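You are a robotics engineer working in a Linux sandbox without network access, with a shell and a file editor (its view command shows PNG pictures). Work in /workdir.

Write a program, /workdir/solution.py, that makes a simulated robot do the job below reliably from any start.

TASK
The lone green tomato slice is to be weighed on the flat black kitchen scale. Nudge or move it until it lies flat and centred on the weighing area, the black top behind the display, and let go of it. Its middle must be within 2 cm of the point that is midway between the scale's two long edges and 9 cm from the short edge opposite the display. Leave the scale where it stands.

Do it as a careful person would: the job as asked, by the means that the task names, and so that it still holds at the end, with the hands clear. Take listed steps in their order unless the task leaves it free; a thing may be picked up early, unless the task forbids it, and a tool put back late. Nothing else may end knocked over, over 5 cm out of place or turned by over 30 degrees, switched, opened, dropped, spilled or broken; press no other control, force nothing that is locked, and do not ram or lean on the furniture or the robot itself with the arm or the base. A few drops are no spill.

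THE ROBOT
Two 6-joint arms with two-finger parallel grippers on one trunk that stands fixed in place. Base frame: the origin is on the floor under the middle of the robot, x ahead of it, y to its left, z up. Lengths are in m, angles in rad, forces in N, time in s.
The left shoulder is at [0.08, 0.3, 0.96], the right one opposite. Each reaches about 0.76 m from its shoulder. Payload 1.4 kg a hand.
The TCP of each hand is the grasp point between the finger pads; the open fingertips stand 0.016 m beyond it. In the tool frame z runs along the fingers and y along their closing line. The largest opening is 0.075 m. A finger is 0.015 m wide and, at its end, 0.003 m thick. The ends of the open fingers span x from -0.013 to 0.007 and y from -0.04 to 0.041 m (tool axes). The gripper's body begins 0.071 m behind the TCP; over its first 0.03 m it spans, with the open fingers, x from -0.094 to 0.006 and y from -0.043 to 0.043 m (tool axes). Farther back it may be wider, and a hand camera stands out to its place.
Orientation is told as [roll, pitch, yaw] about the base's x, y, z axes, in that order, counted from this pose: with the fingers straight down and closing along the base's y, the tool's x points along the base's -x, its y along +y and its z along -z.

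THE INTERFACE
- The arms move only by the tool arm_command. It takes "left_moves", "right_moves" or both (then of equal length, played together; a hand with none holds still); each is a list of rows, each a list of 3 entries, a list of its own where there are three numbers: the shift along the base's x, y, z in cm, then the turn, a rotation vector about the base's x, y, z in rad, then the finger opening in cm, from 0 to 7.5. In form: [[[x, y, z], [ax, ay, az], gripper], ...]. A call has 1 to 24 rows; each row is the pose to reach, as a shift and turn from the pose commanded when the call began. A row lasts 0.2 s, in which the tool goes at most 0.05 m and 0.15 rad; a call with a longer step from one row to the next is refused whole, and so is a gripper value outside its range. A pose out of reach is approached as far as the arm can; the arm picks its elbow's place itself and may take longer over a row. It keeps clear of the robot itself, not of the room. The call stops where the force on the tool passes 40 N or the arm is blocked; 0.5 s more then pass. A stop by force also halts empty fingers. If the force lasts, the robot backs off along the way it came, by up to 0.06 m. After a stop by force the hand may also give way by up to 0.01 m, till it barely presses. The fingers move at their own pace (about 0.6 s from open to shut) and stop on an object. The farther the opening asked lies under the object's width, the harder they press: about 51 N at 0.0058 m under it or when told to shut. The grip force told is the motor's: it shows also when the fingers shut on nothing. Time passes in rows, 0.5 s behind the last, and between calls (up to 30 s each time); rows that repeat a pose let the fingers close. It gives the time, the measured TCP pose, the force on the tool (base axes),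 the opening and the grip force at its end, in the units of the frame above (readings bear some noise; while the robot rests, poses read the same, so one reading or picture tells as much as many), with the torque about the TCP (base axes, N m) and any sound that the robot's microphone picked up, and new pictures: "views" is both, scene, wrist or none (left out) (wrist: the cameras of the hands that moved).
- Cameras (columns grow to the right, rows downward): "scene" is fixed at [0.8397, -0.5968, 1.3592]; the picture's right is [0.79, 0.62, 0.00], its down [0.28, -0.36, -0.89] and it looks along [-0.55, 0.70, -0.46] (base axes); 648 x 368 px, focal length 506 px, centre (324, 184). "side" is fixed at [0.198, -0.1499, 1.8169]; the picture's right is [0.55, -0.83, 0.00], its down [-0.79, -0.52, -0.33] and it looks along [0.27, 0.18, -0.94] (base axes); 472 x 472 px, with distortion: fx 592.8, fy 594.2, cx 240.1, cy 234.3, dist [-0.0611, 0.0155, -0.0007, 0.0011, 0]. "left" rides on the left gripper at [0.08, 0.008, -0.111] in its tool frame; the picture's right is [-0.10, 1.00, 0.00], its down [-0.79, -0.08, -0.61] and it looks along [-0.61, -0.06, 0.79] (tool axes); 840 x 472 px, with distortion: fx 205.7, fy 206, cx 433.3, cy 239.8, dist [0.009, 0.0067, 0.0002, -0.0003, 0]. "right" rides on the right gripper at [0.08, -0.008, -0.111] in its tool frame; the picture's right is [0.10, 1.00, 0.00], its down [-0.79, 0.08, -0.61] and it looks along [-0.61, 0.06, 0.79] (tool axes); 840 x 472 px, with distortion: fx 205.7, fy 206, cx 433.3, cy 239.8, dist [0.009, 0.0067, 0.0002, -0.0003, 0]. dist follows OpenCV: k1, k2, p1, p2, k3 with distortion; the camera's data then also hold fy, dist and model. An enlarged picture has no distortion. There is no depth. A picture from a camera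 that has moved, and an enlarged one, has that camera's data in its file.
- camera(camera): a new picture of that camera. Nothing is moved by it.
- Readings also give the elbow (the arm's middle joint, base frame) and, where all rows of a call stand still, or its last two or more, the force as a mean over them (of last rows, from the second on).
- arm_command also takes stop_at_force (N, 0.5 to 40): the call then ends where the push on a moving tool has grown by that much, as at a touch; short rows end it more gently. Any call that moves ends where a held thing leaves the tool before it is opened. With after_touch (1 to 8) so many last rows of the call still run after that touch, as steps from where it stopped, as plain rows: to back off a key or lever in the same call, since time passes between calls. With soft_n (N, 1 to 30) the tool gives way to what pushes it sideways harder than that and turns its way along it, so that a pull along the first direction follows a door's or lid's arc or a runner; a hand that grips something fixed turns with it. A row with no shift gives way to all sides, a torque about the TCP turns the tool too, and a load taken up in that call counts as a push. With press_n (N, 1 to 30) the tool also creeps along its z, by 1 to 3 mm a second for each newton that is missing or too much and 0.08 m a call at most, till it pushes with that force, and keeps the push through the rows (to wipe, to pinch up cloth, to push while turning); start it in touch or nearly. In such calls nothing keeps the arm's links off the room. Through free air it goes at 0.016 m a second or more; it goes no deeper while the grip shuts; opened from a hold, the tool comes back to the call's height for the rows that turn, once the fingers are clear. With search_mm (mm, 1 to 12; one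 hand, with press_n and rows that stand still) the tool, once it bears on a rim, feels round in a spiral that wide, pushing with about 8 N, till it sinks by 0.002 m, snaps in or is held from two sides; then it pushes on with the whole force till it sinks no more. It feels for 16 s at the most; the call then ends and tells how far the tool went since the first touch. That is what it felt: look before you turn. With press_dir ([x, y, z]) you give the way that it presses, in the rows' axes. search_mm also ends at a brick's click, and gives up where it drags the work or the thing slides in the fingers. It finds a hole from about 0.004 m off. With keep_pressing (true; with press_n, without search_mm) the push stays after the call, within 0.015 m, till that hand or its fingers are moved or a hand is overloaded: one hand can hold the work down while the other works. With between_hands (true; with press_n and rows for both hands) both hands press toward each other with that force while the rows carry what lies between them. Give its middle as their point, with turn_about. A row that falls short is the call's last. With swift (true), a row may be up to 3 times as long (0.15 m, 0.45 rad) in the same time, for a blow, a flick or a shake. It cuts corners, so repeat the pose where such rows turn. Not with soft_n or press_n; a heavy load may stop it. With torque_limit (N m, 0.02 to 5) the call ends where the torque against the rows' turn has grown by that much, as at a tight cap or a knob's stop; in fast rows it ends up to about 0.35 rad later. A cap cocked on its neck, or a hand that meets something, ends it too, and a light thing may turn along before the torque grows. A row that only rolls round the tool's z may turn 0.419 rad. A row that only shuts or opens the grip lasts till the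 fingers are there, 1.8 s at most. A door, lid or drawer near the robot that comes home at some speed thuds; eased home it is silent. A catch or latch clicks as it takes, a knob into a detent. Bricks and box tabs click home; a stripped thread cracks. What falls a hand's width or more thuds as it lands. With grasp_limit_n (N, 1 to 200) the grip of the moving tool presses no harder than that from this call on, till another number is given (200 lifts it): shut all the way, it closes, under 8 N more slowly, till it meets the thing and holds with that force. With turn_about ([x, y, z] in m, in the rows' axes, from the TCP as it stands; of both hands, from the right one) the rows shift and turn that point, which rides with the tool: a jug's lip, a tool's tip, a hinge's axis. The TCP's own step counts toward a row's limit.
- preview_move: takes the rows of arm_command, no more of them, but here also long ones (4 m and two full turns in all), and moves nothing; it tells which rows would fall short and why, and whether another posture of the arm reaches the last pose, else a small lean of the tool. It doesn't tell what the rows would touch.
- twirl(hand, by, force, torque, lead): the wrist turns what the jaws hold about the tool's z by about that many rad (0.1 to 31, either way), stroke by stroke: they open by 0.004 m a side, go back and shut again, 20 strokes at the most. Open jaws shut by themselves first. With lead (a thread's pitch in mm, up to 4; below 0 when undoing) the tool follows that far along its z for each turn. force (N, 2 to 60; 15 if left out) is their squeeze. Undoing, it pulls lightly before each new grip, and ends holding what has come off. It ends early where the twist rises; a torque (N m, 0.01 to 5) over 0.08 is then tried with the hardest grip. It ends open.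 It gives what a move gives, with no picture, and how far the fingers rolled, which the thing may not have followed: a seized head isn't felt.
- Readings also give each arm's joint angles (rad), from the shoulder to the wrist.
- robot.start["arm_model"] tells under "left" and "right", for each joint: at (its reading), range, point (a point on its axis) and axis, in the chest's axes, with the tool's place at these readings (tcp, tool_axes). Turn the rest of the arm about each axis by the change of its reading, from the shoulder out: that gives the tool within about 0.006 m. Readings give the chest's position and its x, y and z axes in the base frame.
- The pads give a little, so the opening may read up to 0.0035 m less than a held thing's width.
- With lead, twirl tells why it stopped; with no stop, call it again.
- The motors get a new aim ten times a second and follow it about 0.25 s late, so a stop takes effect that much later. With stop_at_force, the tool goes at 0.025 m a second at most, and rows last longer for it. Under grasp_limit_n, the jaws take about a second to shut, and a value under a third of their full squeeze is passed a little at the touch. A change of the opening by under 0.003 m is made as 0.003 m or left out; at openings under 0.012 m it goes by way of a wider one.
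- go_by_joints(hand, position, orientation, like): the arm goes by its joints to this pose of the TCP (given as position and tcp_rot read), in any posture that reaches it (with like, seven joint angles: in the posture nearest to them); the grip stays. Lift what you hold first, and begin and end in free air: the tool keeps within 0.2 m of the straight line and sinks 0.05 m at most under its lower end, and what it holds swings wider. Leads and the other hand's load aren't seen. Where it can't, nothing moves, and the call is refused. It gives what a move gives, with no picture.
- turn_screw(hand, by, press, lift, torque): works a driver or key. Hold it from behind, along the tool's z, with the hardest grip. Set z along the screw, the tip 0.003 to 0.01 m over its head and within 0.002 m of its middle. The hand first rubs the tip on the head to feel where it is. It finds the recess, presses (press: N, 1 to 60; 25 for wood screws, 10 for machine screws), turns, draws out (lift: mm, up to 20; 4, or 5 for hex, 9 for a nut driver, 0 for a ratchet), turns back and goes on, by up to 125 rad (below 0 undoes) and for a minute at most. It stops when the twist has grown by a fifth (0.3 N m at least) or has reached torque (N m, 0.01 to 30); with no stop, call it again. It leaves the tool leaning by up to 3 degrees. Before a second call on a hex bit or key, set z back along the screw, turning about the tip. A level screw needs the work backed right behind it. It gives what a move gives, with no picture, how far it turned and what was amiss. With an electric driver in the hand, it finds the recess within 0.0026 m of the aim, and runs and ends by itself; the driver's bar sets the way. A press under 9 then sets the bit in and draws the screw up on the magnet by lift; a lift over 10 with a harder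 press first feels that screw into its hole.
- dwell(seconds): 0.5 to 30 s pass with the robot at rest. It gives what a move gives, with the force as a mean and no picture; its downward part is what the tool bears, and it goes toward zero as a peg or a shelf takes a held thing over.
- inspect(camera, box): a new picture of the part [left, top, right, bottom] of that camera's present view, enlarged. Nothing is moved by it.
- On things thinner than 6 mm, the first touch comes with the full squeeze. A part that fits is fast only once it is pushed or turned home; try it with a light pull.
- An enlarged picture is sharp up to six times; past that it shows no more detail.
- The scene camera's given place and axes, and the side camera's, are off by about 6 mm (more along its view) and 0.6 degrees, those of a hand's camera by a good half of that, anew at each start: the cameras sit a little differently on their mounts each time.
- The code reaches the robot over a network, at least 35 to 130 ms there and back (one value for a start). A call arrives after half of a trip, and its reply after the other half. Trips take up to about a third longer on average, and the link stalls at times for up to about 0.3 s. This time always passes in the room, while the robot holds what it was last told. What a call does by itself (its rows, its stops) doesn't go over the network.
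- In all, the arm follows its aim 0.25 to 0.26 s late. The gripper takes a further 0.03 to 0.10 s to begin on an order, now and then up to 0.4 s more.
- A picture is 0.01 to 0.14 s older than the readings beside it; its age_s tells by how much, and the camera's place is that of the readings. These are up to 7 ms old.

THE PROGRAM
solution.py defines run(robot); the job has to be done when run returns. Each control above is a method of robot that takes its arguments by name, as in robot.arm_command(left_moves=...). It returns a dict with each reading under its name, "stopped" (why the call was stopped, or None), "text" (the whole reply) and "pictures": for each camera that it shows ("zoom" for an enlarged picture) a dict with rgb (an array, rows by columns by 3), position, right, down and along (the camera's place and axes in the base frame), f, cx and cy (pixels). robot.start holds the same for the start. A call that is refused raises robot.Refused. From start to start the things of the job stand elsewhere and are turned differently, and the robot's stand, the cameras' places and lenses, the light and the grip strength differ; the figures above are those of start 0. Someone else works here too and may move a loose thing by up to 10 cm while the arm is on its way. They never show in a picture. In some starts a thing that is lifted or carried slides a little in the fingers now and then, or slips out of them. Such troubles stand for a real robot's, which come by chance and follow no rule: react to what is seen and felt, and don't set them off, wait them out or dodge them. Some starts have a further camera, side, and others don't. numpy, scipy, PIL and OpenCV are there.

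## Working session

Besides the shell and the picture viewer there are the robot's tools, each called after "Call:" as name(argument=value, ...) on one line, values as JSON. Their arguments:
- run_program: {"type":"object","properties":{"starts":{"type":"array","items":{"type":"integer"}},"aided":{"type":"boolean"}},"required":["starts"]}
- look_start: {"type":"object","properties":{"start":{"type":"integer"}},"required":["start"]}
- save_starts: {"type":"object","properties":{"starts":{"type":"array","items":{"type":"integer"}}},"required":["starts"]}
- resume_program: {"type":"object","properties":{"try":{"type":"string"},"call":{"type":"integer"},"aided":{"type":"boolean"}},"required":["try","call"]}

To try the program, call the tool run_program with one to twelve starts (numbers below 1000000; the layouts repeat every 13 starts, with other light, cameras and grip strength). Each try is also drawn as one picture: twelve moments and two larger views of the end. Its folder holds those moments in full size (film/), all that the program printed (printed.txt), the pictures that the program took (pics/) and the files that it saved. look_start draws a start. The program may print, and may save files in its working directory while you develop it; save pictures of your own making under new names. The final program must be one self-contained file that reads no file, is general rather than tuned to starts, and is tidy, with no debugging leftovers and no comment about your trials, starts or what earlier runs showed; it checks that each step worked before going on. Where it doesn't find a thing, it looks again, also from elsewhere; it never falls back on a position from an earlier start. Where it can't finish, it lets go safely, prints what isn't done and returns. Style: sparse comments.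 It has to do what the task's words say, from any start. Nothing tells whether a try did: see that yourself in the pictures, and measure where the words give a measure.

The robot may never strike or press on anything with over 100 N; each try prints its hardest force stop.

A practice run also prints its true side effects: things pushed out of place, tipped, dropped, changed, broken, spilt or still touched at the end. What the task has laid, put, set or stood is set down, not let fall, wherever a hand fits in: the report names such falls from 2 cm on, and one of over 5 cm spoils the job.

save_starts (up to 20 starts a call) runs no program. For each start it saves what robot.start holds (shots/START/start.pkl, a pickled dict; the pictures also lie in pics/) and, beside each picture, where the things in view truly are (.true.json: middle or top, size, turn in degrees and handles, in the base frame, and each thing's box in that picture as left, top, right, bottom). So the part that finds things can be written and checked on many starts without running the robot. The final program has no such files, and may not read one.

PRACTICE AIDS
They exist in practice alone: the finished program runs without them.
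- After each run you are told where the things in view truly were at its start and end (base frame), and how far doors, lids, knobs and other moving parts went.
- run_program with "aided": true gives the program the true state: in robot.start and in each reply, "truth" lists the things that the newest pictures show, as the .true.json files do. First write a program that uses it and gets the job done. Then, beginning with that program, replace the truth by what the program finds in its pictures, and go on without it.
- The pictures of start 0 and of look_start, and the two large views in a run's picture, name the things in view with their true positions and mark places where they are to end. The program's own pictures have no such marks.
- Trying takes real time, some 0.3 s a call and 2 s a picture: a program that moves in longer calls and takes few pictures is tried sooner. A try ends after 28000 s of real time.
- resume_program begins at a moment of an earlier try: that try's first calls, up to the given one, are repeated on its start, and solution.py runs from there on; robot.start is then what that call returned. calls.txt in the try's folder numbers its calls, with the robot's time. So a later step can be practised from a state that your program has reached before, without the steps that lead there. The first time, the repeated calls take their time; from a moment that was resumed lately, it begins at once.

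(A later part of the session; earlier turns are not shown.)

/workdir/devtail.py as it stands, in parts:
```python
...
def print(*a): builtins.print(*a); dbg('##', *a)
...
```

```bash
cd /workdir && cat build.sh && wc -l core.py && sed -n 1,330p core.py
```

```text
#!/bin/bash
# usage: build.sh [opts] [hookfile]  -> instrumented solution.py ;  build.sh final -> plain
if [ "$1" = final ]; then cp core.py solution.py; else (cat core.py; sed -e "s/__OPTS__/$1/" -e "/^#HOOK/r ${2:-/dev/null}" devtail.py) > solution.py; fi
python -c "import ast;ast.parse(open('solution.py').read())"
785 core.py
"""Centre the green tomato slice on the weighing area of the kitchen scale.

The arm's readings are too coarse for a slice that nearly fills the open gripper, so every
step is steered by the hand camera, which sees fingertips, slice and scale in one picture.
"""
from copy import copy

import cv2
import numpy as np
from scipy.ndimage import gaussian_filter1d
from scipy.spatial.transform import Rotation

UP = np.array([0.0, 0.0, 1.0])
FINGERS_DOWN = np.diag([-1.0, 1.0, -1.0])

# Scale frame: origin in the middle of the top, x away from the display, z up.
SCALE_HALF = np.array([0.110, 0.085])
SCALE_CORNER = 0.020
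DISPLAY_MIDDLE = np.array([-0.0864, 0.0, 0.0011])
DISPLAY_HALF = np.array([0.0127, 0.031])
TARE_BUTTON = np.array([-0.086, -0.055, 0.0])
SLICE_RADIUS = 0.034
SLICE_HALF_HEIGHT = 0.0055
GOAL = np.array([SCALE_HALF[0] - 0.09, 0.0, SLICE_HALF_HEIGHT])

# Height and radius of the slice's lower rim, waist and upper rim.
SLICE_RINGS = ((-SLICE_HALF_HEIGHT, 0.0332), (0.0, 0.0342), (SLICE_HALF_HEIGHT, 0.0330))

# The slice lies on the scale, leans on its rim or lies beside it. For each: the height of its
# middle, its slope, and the least and the most that its middle lies beyond the rim.
RESTS = ((0.0055, 0.0, -1.0, 0.005), (-0.003, 0.29, 0.015, 0.04), (-0.0125, 0.0, 0.022, 1.0))

# Tool frame. The edge is a fingertip's silhouette, with y counted outward from its pad.
FINGER_EDGE = np.array([[-0.0362, 0.0, -0.020], [-0.0072, 0.0, 0.016], [0.0047, 0.0, 0.016],
                        [0.0047, 0.0027, 0.016], [0.0053, 0.0065, -0.008]])
FINGER_ROOT = np.array([0.006, 0.034, -0.045])
GRIP_POINT = np.array([0.0005, 0.0, 0.0137])
CAMERA_UNDERSIDE = np.array([0.095, 0.0, -0.099])
OPEN = 0.075
SLIDING_GRIP = 0.062  # squeezes the soft slice with about 1 N
LIFTING_GRIP = 0.059  # about 2 N; much tighter would crush it

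# How far each joint's command must lead before friction lets the joint move.
JOINT_PLAY = np.array([0.004, 0.016, 0.013, 0.010, 0.005, 0.004])
REACH = 0.68
FIXED_CAMERAS = ("side", "scene")
WORK_BOX = [213, 8, 653, 257]
FINGER_BOX = [345, 178, 520, 277]

CENTRED = 0.008
ACCEPTABLE = 0.015
ATTEMPTS = 6


class Retry(Exception):
    """This attempt failed, but another may work."""


class OutOfReach(Retry):
    """This hand can't get at the slice."""


class Blocked(Exception):
    """The arm met something that doesn't give."""


# ---------------------------------------------------------------- geometry

def turn(vector):
    return Rotation.from_rotvec(vector).as_matrix()


def turn_between(start, end):
    return Rotation.from_matrix(end @ start.T).as_rotvec()


def norm(v):
    return np.linalg.norm(v, axis=-1)


def unit(v):
    return v / (norm(v)[..., None] + 1e-12)


def attitude(heading, pitch, normal=UP):
    """Fingers swung from straight down by pitch toward heading, closing square to normal."""
    facing = turn(heading * UP)
    roll = -np.arctan2(normal @ facing[:, 1], normal[2])
    return facing @ turn([roll, 0.0, 0.0]) @ turn([0.0, -pitch, 0.0]) @ FINGERS_DOWN


class Pose:
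    def __init__(self, position, axes=np.eye(3)):
        self.p = np.asarray(position, float)
        self.R = np.asarray(axes, float)

    def to_base(self, points):
        return np.asarray(points) @ self.R.T + self.p

    def from_base(self, points):
        return (np.asarray(points) - self.p) @ self.R

    def carrying(self, inner):
        return Pose(self.to_base(inner.p), self.R @ inner.R)

    def seen_from(self, outer):
        return Pose(outer.from_base(self.p), outer.R.T @ self.R)

    def nudged(self, step):
        return self.carrying(Pose(step[:3], turn(step[3:])))

    def toward(self, other, share):
        return Pose(self.p + share * (other.p - self.p),
                    turn(share * turn_between(self.R, other.R)) @ self.R)


def ahead_of(axes):
    """The level direction in which a hand with these axes points."""
    return unit(np.cross(axes[:, 1], UP))


def way_out(axes):
    """Up and back between the fingers, a way that stays within the wrist's range."""
    return UP - 0.5 * ahead_of(axes)


def gripping_at(point, axes):
    return Pose(point - axes @ GRIP_POINT, axes)


# ---------------------------------------------------------------- pictures

class View:
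    """A picture together with its camera."""

    def __init__(self, picture, pose=None):
        self.rgb = np.asarray(picture["rgb"], np.float32)
        self.size = np.array(self.rgb.shape[1::-1])
        axes = np.array([picture[k] for k in ("right", "down", "along")], float).T
        self.pose = pose or Pose(picture["position"], Rotation.from_matrix(axes).as_matrix())
        self.f = np.array([picture["f"], picture.get("fy") or picture["f"]], float)
        self.centre = np.array([picture["cx"], picture["cy"]]) - 0.5
        self.dist = np.zeros(5) if picture.get("dist") is None else np.asarray(picture["dist"])
        self.hidden = np.zeros(self.rgb.shape[:2], np.uint8)

        colour = white_balanced(cv2.GaussianBlur(self.rgb, (0, 0), 0.8))
        hue, saturation, value = cv2.split(cv2.cvtColor(colour, cv2.COLOR_RGB2HSV))
        self.grey = colour.mean(2)
        self.shade = 80 * np.log(self.grey + 10)
        self.chroma = colour[..., 1] - colour[..., 2]
        self.lime = np.uint8((hue > 60) & (hue < 105) & (saturation > 0.25) & (value > 55))

    def depth(self, points):
        return self.pose.from_base(points)[..., 2]

    def distortion(self, xy):
        r2 = np.minimum((xy ** 2).sum(-1, keepdims=True), 9.0)
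        return 1 + self.dist[0] * r2 + self.dist[1] * r2 ** 2

    def project(self, points):
        local = self.pose.from_base(points)
        xy = local[..., :2] / np.maximum(local[..., 2:], 1e-3)
        return xy * self.distortion(xy) * self.f + self.centre

    def ray(self, pixel):
        seen = xy = (np.asarray(pixel, float) - self.centre) / self.f
        for _ in range(8):
            xy = seen / self.distortion(xy)
        return unit(self.pose.R @ np.append(xy, 1.0))

    def shows(self, points):
        uv = self.project(points)
        inside = (uv > 3).all(-1) & (uv < self.size - 4).all(-1) & (self.depth(points) > 0.01)
        return inside & (sample(self.hidden, uv) == 0)

    def without(self, *bodies):
        """The same view, less the parts that these convex bodies cover."""
        view, mask = copy(self), np.zeros_like(self.hidden)
        for points in bodies:
            cv2.fillConvexPoly(mask, cv2.convexHull(np.int32(self.project(points).round())), 255)
        view.hidden = self.hidden | cv2.dilate(mask, np.ones((9, 9), np.uint8))
        return view


def white_balanced(rgb):
    pixels = rgb[::3, ::3].reshape(-1, 3)
    top = pixels.max(1)
    pale = pixels[(pixels.min(1) > 0.7 * top) & (top < 250)]
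    if len(pale) < 200:
        return rgb
    white = np.median(pale[pale[:, 1] >= np.percentile(pale[:, 1], 75)], 0)
    return rgb * np.float32(white.mean() / white)


def sample(image, uv):
    places = np.float32(uv).reshape(-1, uv.shape[-2], 2)
    values = cv2.remap(image, places, None, cv2.INTER_LINEAR, borderMode=cv2.BORDER_REPLICATE)
    return values.reshape(uv.shape[:-1])


def find_edges(image, uv, normals, reach):
    """Offset along each normal of the steepest rise within reach, and that rise's height."""
    span = np.ceil(reach.max()) + 4
    t = np.arange(-span, span + 0.25, 0.5)
    profile = sample(image, uv[:, None] + t[:, None] * normals[:, None])
    slope = gaussian_filter1d(profile, 1.5, axis=1, order=1)
    fade = (1 - 0.5 * (t / reach[:, None]) ** 2) * (np.abs(t) <= reach[:, None])
    k = np.clip((slope * fade).argmax(1), 6, len(t) - 7)
    rows = np.arange(len(uv))
    a, b, c = slope[rows, k - 1], slope[rows, k], slope[rows, k + 1]
    fine = np.clip(0.5 * (a - c) / np.minimum(a - 2 * b + c, -1e-6), -1, 1)
    return t[k] + 0.5 * fine, profile[rows, k + 6] - profile[rows, k - 6]


def fit_outline(view, image, guess, outline, spread, reaches):
    """Move the pose from guess, by about spread at most, until the outline lies on edges.

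    outline(pose) gives the thing's edge points, with the edge's direction and the direction
    to its brighter side. Returns the pose and which of the points in view matched.
    """
    pose, stiffness = guess, np.diag(1 / np.square(spread))
    for reach in reaches:
        points, along, brighter = outline(pose)
        shown = view.shows(pose.to_base(points))
        if shown.sum() < 12:
            return guess, np.zeros(1, bool)
        points, along, brighter = points[shown], along[shown], brighter[shown]
        uv, ahead, beside = view.project(
            pose.to_base([points, points + 1e-4 * along, points + 1e-4 * brighter]))
        normals = unit(ahead - uv)[:, ::-1] * [1, -1]
        normals *= np.sign((normals * (beside - uv)).sum(1, keepdims=True))
        pixel = view.depth(pose.to_base(points)) / view.f[0]
        offset, rise = find_edges(image, uv, normals, np.clip(reach / pixel, 2.0, 60.0))
        edges = uv + offset[:, None] * normals
        strong = rise > max(12.0, 0.25 * np.percentile(rise, 80))

        def misses(trial):
            return ((view.project(trial.to_base(points)) - edges) * normals).sum(1) * pixel

        for _ in range(4):
            miss = misses(pose)
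            slopes = np.array([misses(pose.nudged(d)) - miss for d in 1e-5 * np.eye(6)]) / 1e-5
            weight = strong / (1 + (miss / np.maximum(0.3 * reach, 0.7 * pixel)) ** 2) / 0.002 ** 2
            drift = np.array([pose.p - guess.p, turn_between(guess.R, pose.R)]) @ pose.R
            pose = pose.nudged(-np.linalg.solve(
                (slopes * weight) @ slopes.T + stiffness,
                slopes @ (weight * miss) + stiffness @ drift.ravel()))
    return pose, strong & (np.abs(misses(pose)) < np.maximum(0.0015, 1.2 * pixel))


# ---------------------------------------------------------------- the slice

def slice_body():
    angles = np.radians(np.arange(0, 360, 5))
    return np.vstack([np.c_[r * np.cos(angles), r * np.sin(angles), np.full(len(angles), z)]
                      for z, r in SLICE_RINGS])


def fit_slice(view, guess, body, spread, tilt):
    """Pose of the slice near guess, and a score from 0 to 1 for shape and colour."""

    def outline(pose):
        uv = np.float32(view.project(pose.to_base(body)))
        hull = body[cv2.convexHull(uv, returnPoints=False).ravel()]
        return hull, unit(np.roll(hull, 1, 0) - np.roll(hull, -1, 0)), -unit(hull)

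    pose, matched = fit_outline(view, view.chroma, guess, outline,
                                [spread] * 3 + [tilt, tilt, 1e-4], (0.010, 0.006, 0.004))
    green = sample(view.lime, view.project(pose.to_base(0.85 * body))).mean()
    whole = view.shows(pose.to_base(body)).mean()
    return pose, matched.mean() * whole * min(1.0, 2 * green)


def follow_slice(view, scale, guess, body, tilt):
    """Like fit_slice, but keeps the range, which a low view of an uneven slice tells badly."""
    if scale.from_base(guess.p)[2] < -0.008:
        view = view.without(scale.to_base(rounded_rectangle(SCALE_HALF, SCALE_CORNER)[0]))
    pose, score = fit_slice(view, guess, body, 0.002, tilt)
    eye = view.pose.p
    return Pose(eye + norm(guess.p - eye) * unit(pose.p - eye), pose.R), score


def find_slices(view):
    """Scored poses of the lime-green patches, ranged by the slice's width; best first."""
    mask = cv2.morphologyEx(view.lime, cv2.MORPH_CLOSE, np.ones((3, 3), np.uint8))
    contours, _ = cv2.findContours(mask, cv2.RETR_EXTERNAL, cv2.CHAIN_APPROX_NONE)
    found = []
    for contour in sorted(contours, key=cv2.contourArea, reverse=True)[:10]:
        if cv2.contourArea(contour) < 25:
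            break
        rays = np.array([view.ray(pixel) for pixel in cv2.convexHull(contour)[:, 0]])
        half_angle = np.arccos((rays @ rays.T).min()) / 2 + 0.5 / view.f[0]
        middle = view.ray(cv2.minAreaRect(contour)[0])
        guess = Pose(view.pose.p + SLICE_RADIUS / np.sin(half_angle) * middle)
        found.append(fit_slice(view, guess, slice_body(), 0.1, 0.2))
    return sorted(found, key=lambda fit: -fit[1])


# ---------------------------------------------------------------- the scale

def rounded_rectangle(half, radius):
    """Points round it and their outward normals."""
    points, normals = [], []
    corners = np.array([[1, 1], [-1, 1], [-1, -1], [1, -1]]) * (half - radius)
    for k, corner in enumerate(corners):
        side = corners[(k + 1) % 4] - corner
        count = int(norm(side) / 0.005)
        arc = [(0.0, k + part) for part in (0.2, 0.4, 0.6, 0.8) if radius > 0]
        for share, quarter in arc + [((i + 0.5) / count, k + 1) for i in range(count)]:
            normal = np.array([np.cos(quarter * np.pi / 2), np.sin(quarter * np.pi / 2)])
            points.append([*(corner + share * side + radius * normal), 0.0])
            normals.append([*normal, 0.0])
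    return np.array(points), np.array(normals)


def fit_scale(view, guess, spread, reaches, with_rim=True):
    rim, outward = rounded_rectangle(SCALE_HALF, SCALE_CORNER)
    window, away = rounded_rectangle(DISPLAY_HALF, 0.0)

    # A side that faces the camera shows its shadow instead of a clean edge.
    clean = with_rim & (((guess.from_base(view.pose.p) - rim) * outward).sum(1) < 0)
    brighter = np.vstack([outward[clean], -away])
    outline = np.vstack([rim[clean], window + DISPLAY_MIDDLE]), np.cross(UP, brighter), brighter
    return fit_outline(view, view.shade, guess, lambda pose: outline, spread, reaches)


def shows_display(view, scale):
    _, matched = fit_scale(view, scale, [1e-4] * 6, [0.002], with_rim=False)
    return matched.mean() > 0.65
```

```bash
cd /workdir && sed -n 330,800p core.py
```

```text
def dark_plates(view, near):
    """For each turn, the place in the level plane through near that looks most like the scale."""
    cell = 0.005
    grid = np.dstack(np.meshgrid(*2 * [cell * np.arange(-70, 71)], [0.0]))
    ground = near + grid
    plan = np.log(sample(view.grey, view.project(ground)) + 10)
    plan = np.float32(view.shows(ground) * (plan - np.log(np.median(view.grey) / 2 + 10)))
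    for axes in turn(np.radians(np.arange(0, 180, 10))[:, None] * UP):
        outside, _ = beyond_rim(grid[35:-35, 35:-35] @ axes)
        plate, border = outside < 0, (outside >= 0) & (outside < 0.02)
        pattern = border / border.sum() - plate / plate.sum()
        score = cv2.filter2D(plan, -1, pattern, borderType=cv2.BORDER_CONSTANT)
        yield Pose(ground.reshape(-1, 3)[score.argmax()], axes)


def find_scale(view, near):
    """The scale close to a slice at near, with its display either seen or under the slice."""
    found = []
    for plate in dark_plates(view, near):
        rough, _ = fit_scale(view, plate, (0.05, 0.05, 0.03, 1e-3, 1e-3, 0.2),
                             (0.025, 0.025, 0.018, 0.012))
        for either_way in (rough, Pose(rough.p, turn(np.pi * UP) @ rough.R)):
            scale, matched = fit_scale(view, either_way, (0.03, 0.03, 0.03, 0.1, 0.1, 0.1),
                                       (0.018, 0.012, 0.008, 0.005, 0.003, 0.002))
            merit = matched.sum() - 2 * (~matched).sum()
            if scale.R[2, 2] > np.cos(0.25) and merit > 40:
                lit = shows_display(view, scale)
                if lit or norm(scale.from_base(near) - DISPLAY_MIDDLE) < 0.05:
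                    found.append(((lit, merit), scale))
    return max(found, key=lambda fit: fit[0])[1] if found else None


def beyond_rim(points):
    """How far points in the scale's frame lie outside its rim, and in which direction."""
    offset = np.sign(points) * np.maximum(np.abs(points) - [*SCALE_HALF - SCALE_CORNER, np.inf], 0)
    return norm(offset) - SCALE_CORNER, unit(offset)


def resting_pose(view, scale, seen):
    """How a slice seen at this point lies, in the scale's frame; None if no way fits.

    From afar, what the slice rests on gives its range better than its width does.
    """
    def at_height(point, height):
        eye, point = scale.from_base([view.pose.p, point])
        return eye + (point - eye) * (height - eye[2]) / (point[2] - eye[2])

    best, best_score = None, 0.5
    for height, slope, least, most in RESTS:
        place = at_height(seen, height)
        beyond, outward = beyond_rim(place)
        if least < beyond < most:
            axes = turn(slope * np.cross(UP, outward))
            guess = scale.carrying(Pose(place, axes))
            pose, score = follow_slice(view, scale, guess, slice_body(), 1e-4)
            if score > best_score:
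                best, best_score = Pose(at_height(pose.p, height), axes), score
    return best


def hand_clear(tool):
    """Whether the open hand at this pose in the scale's frame misses it and its tare button."""
    fingers = both_fingers(np.linspace(*FINGER_EDGE[3:], 8), OPEN)
    points = tool.to_base(np.vstack([*fingers, CAMERA_UNDERSIDE]))
    on_rim = (beyond_rim(points)[0] < 0.005) & (points[:, 2] < 0)
    on_button = (norm((points - TARE_BUTTON)[:, :2]) < 0.018) & (points[:, 2] < 0.006)
    return not (on_rim | on_button).any()


# ---------------------------------------------------------------- the hand

def both_fingers(points, opening):
    return [(points + [0, opening / 2, 0]) * [1, side, 1] for side in (-1, 1)]


def fit_fingers(view, tool, opening):
    points, along, brighter = [], [], []
    for edge in both_fingers(FINGER_EDGE, opening):
        for a, b in zip(edge, edge[1:]):
            count = max(1, int(norm(b - a) / 0.0015))
            outward = -np.sign(a[1]) * np.cross(b - a, tool.from_base(view.pose.p) - a)
            points += [a + (b - a) * (i + 0.5) / count for i in range(count)]
            along += count * [unit(b - a)]
            brighter += count * [unit(outward)]
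    outline = np.array([points, along, brighter])
    return fit_outline(view, view.grey, tool, lambda pose: outline, [0.004] * 6,
                       (0.010, 0.006, 0.003, 0.002))


class Arm:
    """Kinematics of one arm."""

    def __init__(self, start, side):
        model = start["arm_model"][side]
        chest = Pose(start["chest position"], np.transpose(start["chest axes"]))
        limits = np.array(model["range"])
        moving = limits[:, 1] > limits[:, 0]
        self.limits = limits[moving].T + [[0.06], [-0.06]]
        self.rest = np.array(model["at"])[moving]
        self.points = chest.to_base(np.array(model["point"])[moving])
        self.axes = unit(np.array(model["axis"])[moving] @ chest.R.T)
        self.tool = chest.carrying(Pose(
            model["tcp"], Rotation.from_matrix(np.transpose(model["tool_axes"])).as_matrix()))

    def chain(self, joints):
        link, points, axes = Pose(np.zeros(3)), [], []
        for point, axis, R in zip(self.points, self.axes,
                                  turn(self.axes * (joints - self.rest)[:, None])):
            points.append(link.to_base(point))
            axes.append(link.R @ axis)
            link = link.carrying(Pose(point - R @ point, R))
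        return link.carrying(self.tool), np.array(points), np.array(axes)

    def solve(self, target, joints):
        """Joint angles nearest to the target pose, and whether they reach it."""
        for _ in range(60):
            tool, points, axes = self.chain(joints)
            error = np.r_[target.p - tool.p, 0.2 * turn_between(tool.R, target.R)]
            if norm(error) < 5e-5:
                break
            slopes = np.c_[np.cross(axes, tool.p - points), 0.2 * axes]
            step = slopes @ np.linalg.solve(slopes.T @ slopes + 1e-4 * np.eye(6), error)
            joints = np.clip(joints + step * min(1.0, 0.3 / np.abs(step).max()), *self.limits)
        return joints, norm(error) < 1e-3

    def bearing(self, point):
        """Heading and distance of a point from the shoulder's upright axis."""
        x, y, _ = point - self.points[0]
        return np.arctan2(y, x), np.hypot(x, y)


class Hand:
    """Moves one arm, making up for its joints' play, and takes its camera's pictures."""

    def __init__(self, robot, side):
        self.robot, self.side = robot, side
        self.arm = Arm(robot.start, side)
        self.joints = self.arm.rest
        self.skew = np.eye(3)
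        self.grip = OPEN
        self.update(robot.start)
        self.forget_command()
        self.mount = View(robot.start["pictures"][side]).pose.seen_from(self.reading)
        self.calibrated = False
        self.home = None

    @property
    def pose(self):
        """The reading, turned by the tilt error that the camera has found in it."""
        return Pose(self.reading.p, self.skew @ self.reading.R)

    def update(self, reply):
        angles = Rotation.from_euler("xyz", reply[f"{self.side}_tcp_rot"])
        self.reading = Pose(reply[f"{self.side}_position"], angles.as_matrix() @ FINGERS_DOWN)
        self.opening = reply[f"{self.side}_opening"]
        self.joints, _ = self.arm.solve(self.reading, self.joints)

    def forget_command(self):
        self.command = self.reading
        self.lead = np.zeros(6)
        self.play = np.array([-JOINT_PLAY, JOINT_PLAY])

    def reaches(self, target):
        return self.arm.solve(Pose(target.p, self.skew.T @ target.R), self.joints)[1]

    def send(self, poses):
        """Play these rows, and tell whether all of them ran."""
        rows = [[(100 * (pose.p - self.command.p)).tolist(),
                 turn_between(self.command.R, pose.R).tolist(), 100 * self.grip] for pose in poses]
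        reply = self.robot.arm_command(**{f"{self.side}_moves": rows})
        self.command = poses[-1]
        self.update(reply)
        stop = reply["stopped"] or ""
        if stop or "out of reach" in reply["text"]:
            self.forget_command()
            if "force" in stop or "blocked" in stop:
                raise Blocked(stop)
            return False
        return True

    def move(self, target, step=0.005):
        """Go there in a straight line, by about step per row, easing in and out."""
        goal = Pose(target.p, self.skew.T @ target.R)
        length = max(norm(goal.p - self.reading.p) / step,
                     norm(turn_between(self.reading.R, goal.R)) / (3 * step))
        count = int(length) + 3
        start, joints, lead, poses = self.joints, self.joints, self.lead, [self.command]
        for share in (1 - np.cos(np.pi * np.arange(1, count + 1) / count)) / 2:
            before, (joints, _) = joints, self.arm.solve(self.reading.toward(goal, share), joints)
            lead = np.clip(lead + 10 * (joints - before), *self.play)
            last, (pose, _, _) = poses[-1], self.arm.chain(joints + lead)
            parts = 1 + int(max(norm(pose.p - last.p) / 0.04,
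                                norm(turn_between(last.R, pose.R)) / 0.12))
            poses += [last.toward(pose, (i + 1) / parts) for i in range(parts)]
        poses = poses[1:] + poses[-1:]
        for i in range(0, len(poses), 24):
            if not self.send(poses[i:i + 24]):
                return

        # Where a joint was led as far as its play, what it still trails by corrects that play.
        self.lead = joints + lead - self.joints
        led = self.play == lead
        self.play += 0.6 * led * (self.lead - self.play)
        self.play = np.clip(self.play, np.outer([-2.5, 0.1], JOINT_PLAY),
                            np.outer([-0.1, 2.5], JOINT_PLAY))

    def shift(self, offset, step=0.005):
        self.move(Pose(self.pose.p + offset, self.pose.R), step)

    def park(self):
        """Go to a place above the start, at first drawing back from the counter's edge."""
        if self.home:
            self.move(self.home, 0.018)
        else:
            self.shift([-0.03, 0.0, 0.0], 0.01)
            self.shift([0.0, 0.0, 0.09], 0.015)
            self.home = self.pose

        """A grip this light can be taken for a lost hold, which ends the call early."""
        self.grip = opening
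        for _ in range(3):
            self.send(3 * [self.command])

    def picture(self, box=None):
        if box is None:
            picture = self.robot.camera(camera=self.side)["pictures"][self.side]
        else:
            picture = self.robot.inspect(camera=self.side, box=box)["pictures"]["zoom"]
        return View(picture, self.pose.carrying(self.mount))

    def calibrate(self):
        """Find how the camera sits on its mount from where it sees the fingertips."""
        view = self.picture(FINGER_BOX)
        tool, matched = fit_fingers(view, self.pose, self.opening)
        if matched.mean() > 0.7:
            self.mount, self.calibrated = view.pose.seen_from(tool), True


# ---------------------------------------------------------------- the job

class Job:
    def __init__(self, robot):
        self.robot = robot
        self.hand, self.spare = Hand(robot, "right"), Hand(robot, "left")
        self.slice = None
        self.scale = None
        self.held = None

    def spot_slice(self, pictures):
        """Take the slice's rough place from the fixed cameras, if they show it."""
        found = [(pose, score) for name in FIXED_CAMERAS if name in pictures
                 for pose, score in find_slices(View(pictures[name]))
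                 if score > 0.8 and pose.R[2, 2] > 0.9 and pose.p[0] > 0.1 and norm(pose.p[:2]) < 1]
        if found:
            self.slice, _ = max(found, key=lambda fit: fit[1])

    def distance_for(self, hand):
        return hand.arm.bearing(self.slice.p)[1] if self.slice else 0.0

    def change_hands(self):
        if self.distance_for(self.spare) < REACH:
            self.hand.park()
            self.hand, self.spare = self.spare, self.hand
            self.hand.park()

    def go_to_lookout(self, swing, higher):
        point = self.slice.p if self.slice else self.hand.arm.points[0] + [0.5, 0.0, 0.02]
        heading, distance = self.hand.arm.bearing(point)
        outward = turn((heading + swing) * UP)[:, 0]
        place = self.hand.arm.points[0] + np.clip(distance - 0.19, 0.3, 0.45) * outward
        place[2] = (self.scale.p if self.scale else point)[2] + 0.16 + higher
        self.hand.move(Pose(place, attitude(heading + swing, np.radians(35))), 0.018)

    def survey(self):
        """Find slice and scale afresh from above, looking from several places if need be."""
        for swing, higher in ((0, 0), (0.2, 0.03), (-0.2, 0.03), (0.55, 0.06), (-0.55, 0.06)):
            if swing:
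                self.spot_slice({name: self.robot.camera(camera=name)["pictures"][name]
                                 for name in FIXED_CAMERAS if name in self.robot.start["pictures"]})
            self.go_to_lookout(swing, higher)
            if not self.hand.calibrated:
                self.hand.calibrate()
            if self.hand.calibrated and any(map(self.recognise, (WORK_BOX, None))):
                return
        raise Retry("the slice and the scale weren't both found")

    def recognise(self, box):
        """Search one picture of the hand's camera for the scale and the slice."""
        view = self.hand.picture(box)
        for seen, score in find_slices(view):
            if score < 0.4 or norm(seen.p - view.pose.p) > 0.6:
                continue
            scale = find_scale(self.masked(view, seen), seen.p)
            lying = scale and resting_pose(view, scale, seen.p)
            if lying:
                self.level(view, scale)
                self.slice = self.scale.carrying(lying)
                return True
        return False

    def masked(self, view, slice_pose):
        """The view with the fingers and the slice left out."""
        fingers = both_fingers(np.vstack([FINGER_EDGE, FINGER_ROOT]), self.hand.opening)
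        return view.without(slice_pose.to_base(1.1 * slice_body()), *self.hand.pose.to_base(fingers))

    def level(self, view, scale):
        """The scale is level, so any tilt that it seems to have is the hand's."""
        scale = scale.seen_from(view.pose)
        self.hand.skew = turn(np.cross(view.pose.R @ scale.R[:, 2], UP)) @ self.hand.skew
        view.pose = self.hand.pose.carrying(self.hand.mount)
        self.scale = view.pose.carrying(scale)

    def slice_shape(self):
        """The slice's body, squashed as far as the fingers are shut on it."""
        body, across = slice_body(), self.hand.pose.R[:, 1] @ self.slice.R
        squash = max(0.0, 1 - self.hand.opening / (2 * SLICE_RADIUS))
        return body - squash * np.outer(body @ across, across)

    def look(self):
        """Follow the slice from close by, and the scale as far as it is in view."""
        view, lying = self.hand.picture(WORK_BOX), self.slice.seen_from(self.scale)

        def expected():
            return self.hand.pose.carrying(self.held) if self.held else self.scale.carrying(lying)

        scale, matched = fit_scale(self.masked(view, expected()), self.scale,
                                   (0.01, 0.01, 0.01, 0.03, 0.03, 0.03),
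                                   (0.016, 0.010, 0.006, 0.003, 0.002))
        if matched.mean() > 0.5:
            self.level(view, scale)
        elif len(matched) > 20:
            raise Retry("the scale is no longer where it was")

        self.slice = expected()
        seen, score = follow_slice(view, self.scale, self.slice, self.slice_shape(), 0.1)
        if score < 0.5:
            raise Retry("the slice is no longer where it was")
        moved, self.slice = norm(seen.p - self.slice.p), seen
        if moved > 0.006:
            raise Retry("the slice has slipped" if self.held else "the slice has moved")

    def slice_place(self):
        return self.scale.from_base(self.slice.p)

    def on_scale(self):
        return beyond_rim(self.slice_place())[0] < 0.01

    def choose_attitude(self):
        """Tool axes at the slice and at the goal: the steepest that are in reach and clear."""
        places = self.slice.p, self.scale.to_base(GOAL)
        headings = [self.hand.arm.bearing(place)[0] for place in places]
        margin = 0.008 * UP + 0.008 * turn(headings[0] * UP)[:, 0]
        path = np.linspace(0, 1, 20) if self.on_scale() else [0]
        for swing in np.radians([0, 15, -15, 30, -30, 45, -45]):
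            for pitch in np.radians(np.arange(30, 52)):
                first = gripping_at(places[0],
                                    attitude(headings[0] + swing, pitch, self.slice.R[:, 2]))
                last = gripping_at(places[1], attitude(headings[1] + swing, pitch))
                if all(self.hand.reaches(Pose(end.p + margin, end.R)) for end in (first, last)):
                    if all(hand_clear(first.toward(last, share).seen_from(self.scale))
                           for share in path):
                        return first.R, last.R
                    break
        raise OutOfReach("no clear way to take the slice is within reach")

    def steer(self, aim, tolerance, step=0.005):
        """Move and look until the hand is at aim(), within tolerance ahead, across and up."""
        for leeway in np.linspace(1.0, 1.5, 6):
            self.hand.move(aim(), step)
            self.look()
            pose, target = self.hand.pose, aim()
            miss = pose.to_base(GRIP_POINT) - target.to_base(GRIP_POINT)
            miss = np.array([ahead_of(target.R), target.R[:, 1], UP]) @ miss
            roll = pose.R[2, 1] - target.R[2, 1]
            if max(*np.abs(miss) / tolerance, abs(roll) / 0.025) < leeway:
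                return
            step = min(step, 0.005)
        raise Retry("the hand doesn't settle where it should")

    def take_hold(self, axes):
        def over_slice(height):
            offset = height * way_out(axes) - 0.003 * ahead_of(axes)
            return lambda: gripping_at(self.slice.p + offset, axes)

        self.steer(over_slice(0.06), (0.02, 0.02, 0.02), 0.012)
        self.steer(over_slice(0.024), (0.006, 0.002, 0.009))
        self.steer(over_slice(0.0), (0.003, 0.004, 0.003), 0.004)
        self.hand.set_grip(SLIDING_GRIP if self.on_scale() else LIFTING_GRIP)
        self.held = self.slice.seen_from(self.hand.pose)
        self.held.p[1] = 0.0
        if self.hand.opening > 2 * SLICE_RADIUS:
            raise Retry("the fingers didn't close on the slice")
        self.look()

    def bring_to_goal(self, axes):
        """Slide the slice there; one that lies beside the scale is lifted over the rim."""
        def slice_to(place, R):
            return lambda: Pose(self.scale.to_base(place) - R @ self.held.p, R)

        if not self.on_scale():
            above = GOAL + 0.015 * UP
            lifted = np.append(self.slice_place()[:2], above[2])
            self.steer(slice_to(lifted, self.hand.pose.R), (0.01, 0.01, 0.005), 0.004)
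            self.steer(slice_to(above, axes), (0.02, 0.02, 0.02), 0.007)
        self.steer(slice_to(GOAL, axes), (0.004, 0.004, 0.003), 0.004)

    def let_go(self):
        """Set down whatever is still held, open the fingers and draw them away."""
        if self.held:
            place, self.held = self.slice_place(), None
            gap = place[2] - max(rest[0] for rest in RESTS if beyond_rim(place)[0] < rest[3])
            if gap > 0.004:
                self.hand.shift(-gap * UP)
        if self.hand.grip < OPEN:
            self.hand.set_grip(OPEN)
        if self.scale and self.scale.from_base(self.hand.pose.p)[2] < 0.06:
            self.hand.shift(0.05 * way_out(self.hand.pose.R), 0.007)

    def do(self):
        self.spot_slice(self.robot.start["pictures"])
        self.hand, self.spare = sorted((self.hand, self.spare), key=self.distance_for)
        self.hand.park()
        for attempt in range(ATTEMPTS + 1):
            try:
                self.survey()
                off_centre = norm(self.slice_place() - GOAL)
                if off_centre < (CENTRED if attempt < 3 else ACCEPTABLE):
                    print(f"Done: the slice lies {100 * off_centre:.1f} cm from the middle "
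                          "of the weighing area.")
                    return
                if attempt < ATTEMPTS:
                    at_slice, at_goal = self.choose_attitude()
                    self.take_hold(at_slice)
                    self.bring_to_goal(at_goal)
            except OutOfReach as trouble:
                print(f"Trying again: {trouble}.")
                self.change_hands()
            except Retry as trouble:
                print(f"Trying again: {trouble}.")
            self.let_go()
        print("Not done: the slice wasn't seen lying centred on the weighing area.")


def run(robot):
    job = Job(robot)
    try:
        job.do()
    except (Blocked, robot.Refused) as trouble:
        print(f"Not done: the slice isn't centred on the scale ({trouble}).")
        try:
            job.let_go()
        except (Blocked, robot.Refused):
            print("The hand couldn't be drawn clear.")
```

```bash
cd /workdir && python - <<'E'
import pickle
for s in (2,15,28,41,54,0,1,3):
    d=pickle.load(open(f'shots/{s}/start.pkl','rb'))
    print(s,{k:d[k] for k in ('t','right_position','right_tcp_rot','right_wrist_force','right_moment','right_opening','left_position','left_wrist_force')})
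E
ls runs; python -m pyflakes core.py 2>&1 | head
```

```text
2 {'t': 0.0, 'right_position': [0.2239, -0.2944, 0.8863], 'right_tcp_rot': [0.012, -0.016, 0.295], 'right_wrist_force': [13.8, 2.3, -6.3], 'right_moment': [0.4, -0.08, -0.16], 'right_opening': 0.0747, 'left_position': [0.2493, 0.3126, 0.8833], 'left_wrist_force': [-0.2, 0.6, 0.2]}
15 {'t': 0.0, 'right_position': [0.2235, -0.294, 0.8862], 'right_tcp_rot': [0.009, -0.014, 0.297], 'right_wrist_force': [0.1, -5.6, 0.8], 'right_moment': [1.81, -1.2, -0.05], 'right_opening': 0.0751, 'left_position': [0.2492, 0.3127, 0.8837], 'left_wrist_force': [-0.2, -0.2, 0.0]}
28 {'t': 0.0, 'right_position': [0.2233, -0.2939, 0.8864], 'right_tcp_rot': [0.011, -0.014, 0.299], 'right_wrist_force': [-12.6, -6.8, 2.9], 'right_moment': [2.02, -1.27, -0.02], 'right_opening': 0.075, 'left_position': [0.2496, 0.3127, 0.8837], 'left_wrist_force': [-0.5, -0.1, -0.1]}
41 {'t': 0.0, 'right_position': [0.2237, -0.2944, 0.8862], 'right_tcp_rot': [0.014, -0.012, 0.295], 'right_wrist_force': [-2.2, -0.8, -1.6], 'right_moment': [0.3, -1.53, 0.04], 'right_opening': 0.0749, 'left_position': [0.2495, 0.3127, 0.8833], 'left_wrist_force': [0.0, 1.5, 0.0]}
54 {'t': 0.0, 'right_position': [0.2233, -0.2942, 0.8863], 'right_tcp_rot': [0.014, -0.011, 0.293], 'right_wrist_force': [5.1, 1.8, -2.6], 'right_moment': [-0.01, 0.24, -0.07], 'right_opening': 0.075, 'left_position': [0.2493, 0.3128, 0.8834], 'left_wrist_force': [-0.3, 0.8, 0.1]}
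0 {'t': 0.0, 'right_position': [0.3976, -0.3035, 0.8847], 'right_tcp_rot': [-0.008, -0.003, 0.0], 'right_wrist_force': [0.3, 0.7, -0.8], 'right_moment': [0.01, -0.01, 0.0], 'right_opening': 0.0749, 'left_position': [0.3972, 0.302, 0.8858], 'left_wrist_force': [-1.1, 0.9, -0.2]}
1 {'t': 0.0, 'right_position': [0.3078, -0.2997, 0.8842], 'right_tcp_rot': [-0.005, -0.01, 0.011], 'right_wrist_force': [0.4, 1.3, 0.6], 'right_moment': [0.02, 0.01, 0.01], 'right_opening': 0.075, 'left_position': [0.3983, 0.2999, 0.8852], 'left_wrist_force': [0.9, -0.3, 0.1]}
3 {'t': 0.0, 'right_position': [0.3056, -0.2995, 0.8842], 'right_tcp_rot': [-0.003, 0.0, 0.011], 'right_wrist_force': [0.0, 1.3, 0.4], 'right_moment': [0.0, 0.0, -0.02], 'right_opening': 0.075, 'left_position': [0.3979, 0.2978, 0.8847], 'left_wrist_force': [0.6, -0.6, -0.4]}
006_start0
007_start0
007_start1
007_start10
007_start11
007_start12
007_start2
007_start3
007_start4
007_start5
007_start6
007_start7
007_start9
008_start15
008_start2
008_start28
008_start41
008_start54
009_start15
009_start2
009_start28
009_start41
009_start54
010_start0
011_start0
012_start0
012_start1
012_start10
012_start11
012_start12
012_start3
012_start4
012_start5
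012_start6
012_start7
012_start8
012_start9
013_start0
014_start0
015_start0
016_start0
016_start5
016_start7
016_start9
017_start0
017_start9
018_start11
018_start13
018_start3
018_start5
019_start0
019_start1
019_start10
019_start11
019_start12
019_start3
019_start4
019_start5
019_start6
019_start7
019_start8
019_start9
020_start14
020_start16
020_start17
020_start18
020_start19
020_start20
020_start21
020_start22
020_start23
020_start24
020_start25
020_start28
021_start0
021_start1
021_start10
021_start11
021_start12
021_start3
021_start4
021_start5
021_start6
021_start7
021_start8
021_start9
022_start0
022_start10
022_start12
022_start3
022_start4
022_start6
022_start7
022_start9
023_start1
023_start10
023_start6
024_start26
024_start27
024_start29
024_start30
024_start31
024_start32
024_start33
024_start34
024_start35
024_start36
024_start37
024_start38
python3.13: No module named pyflakes
```

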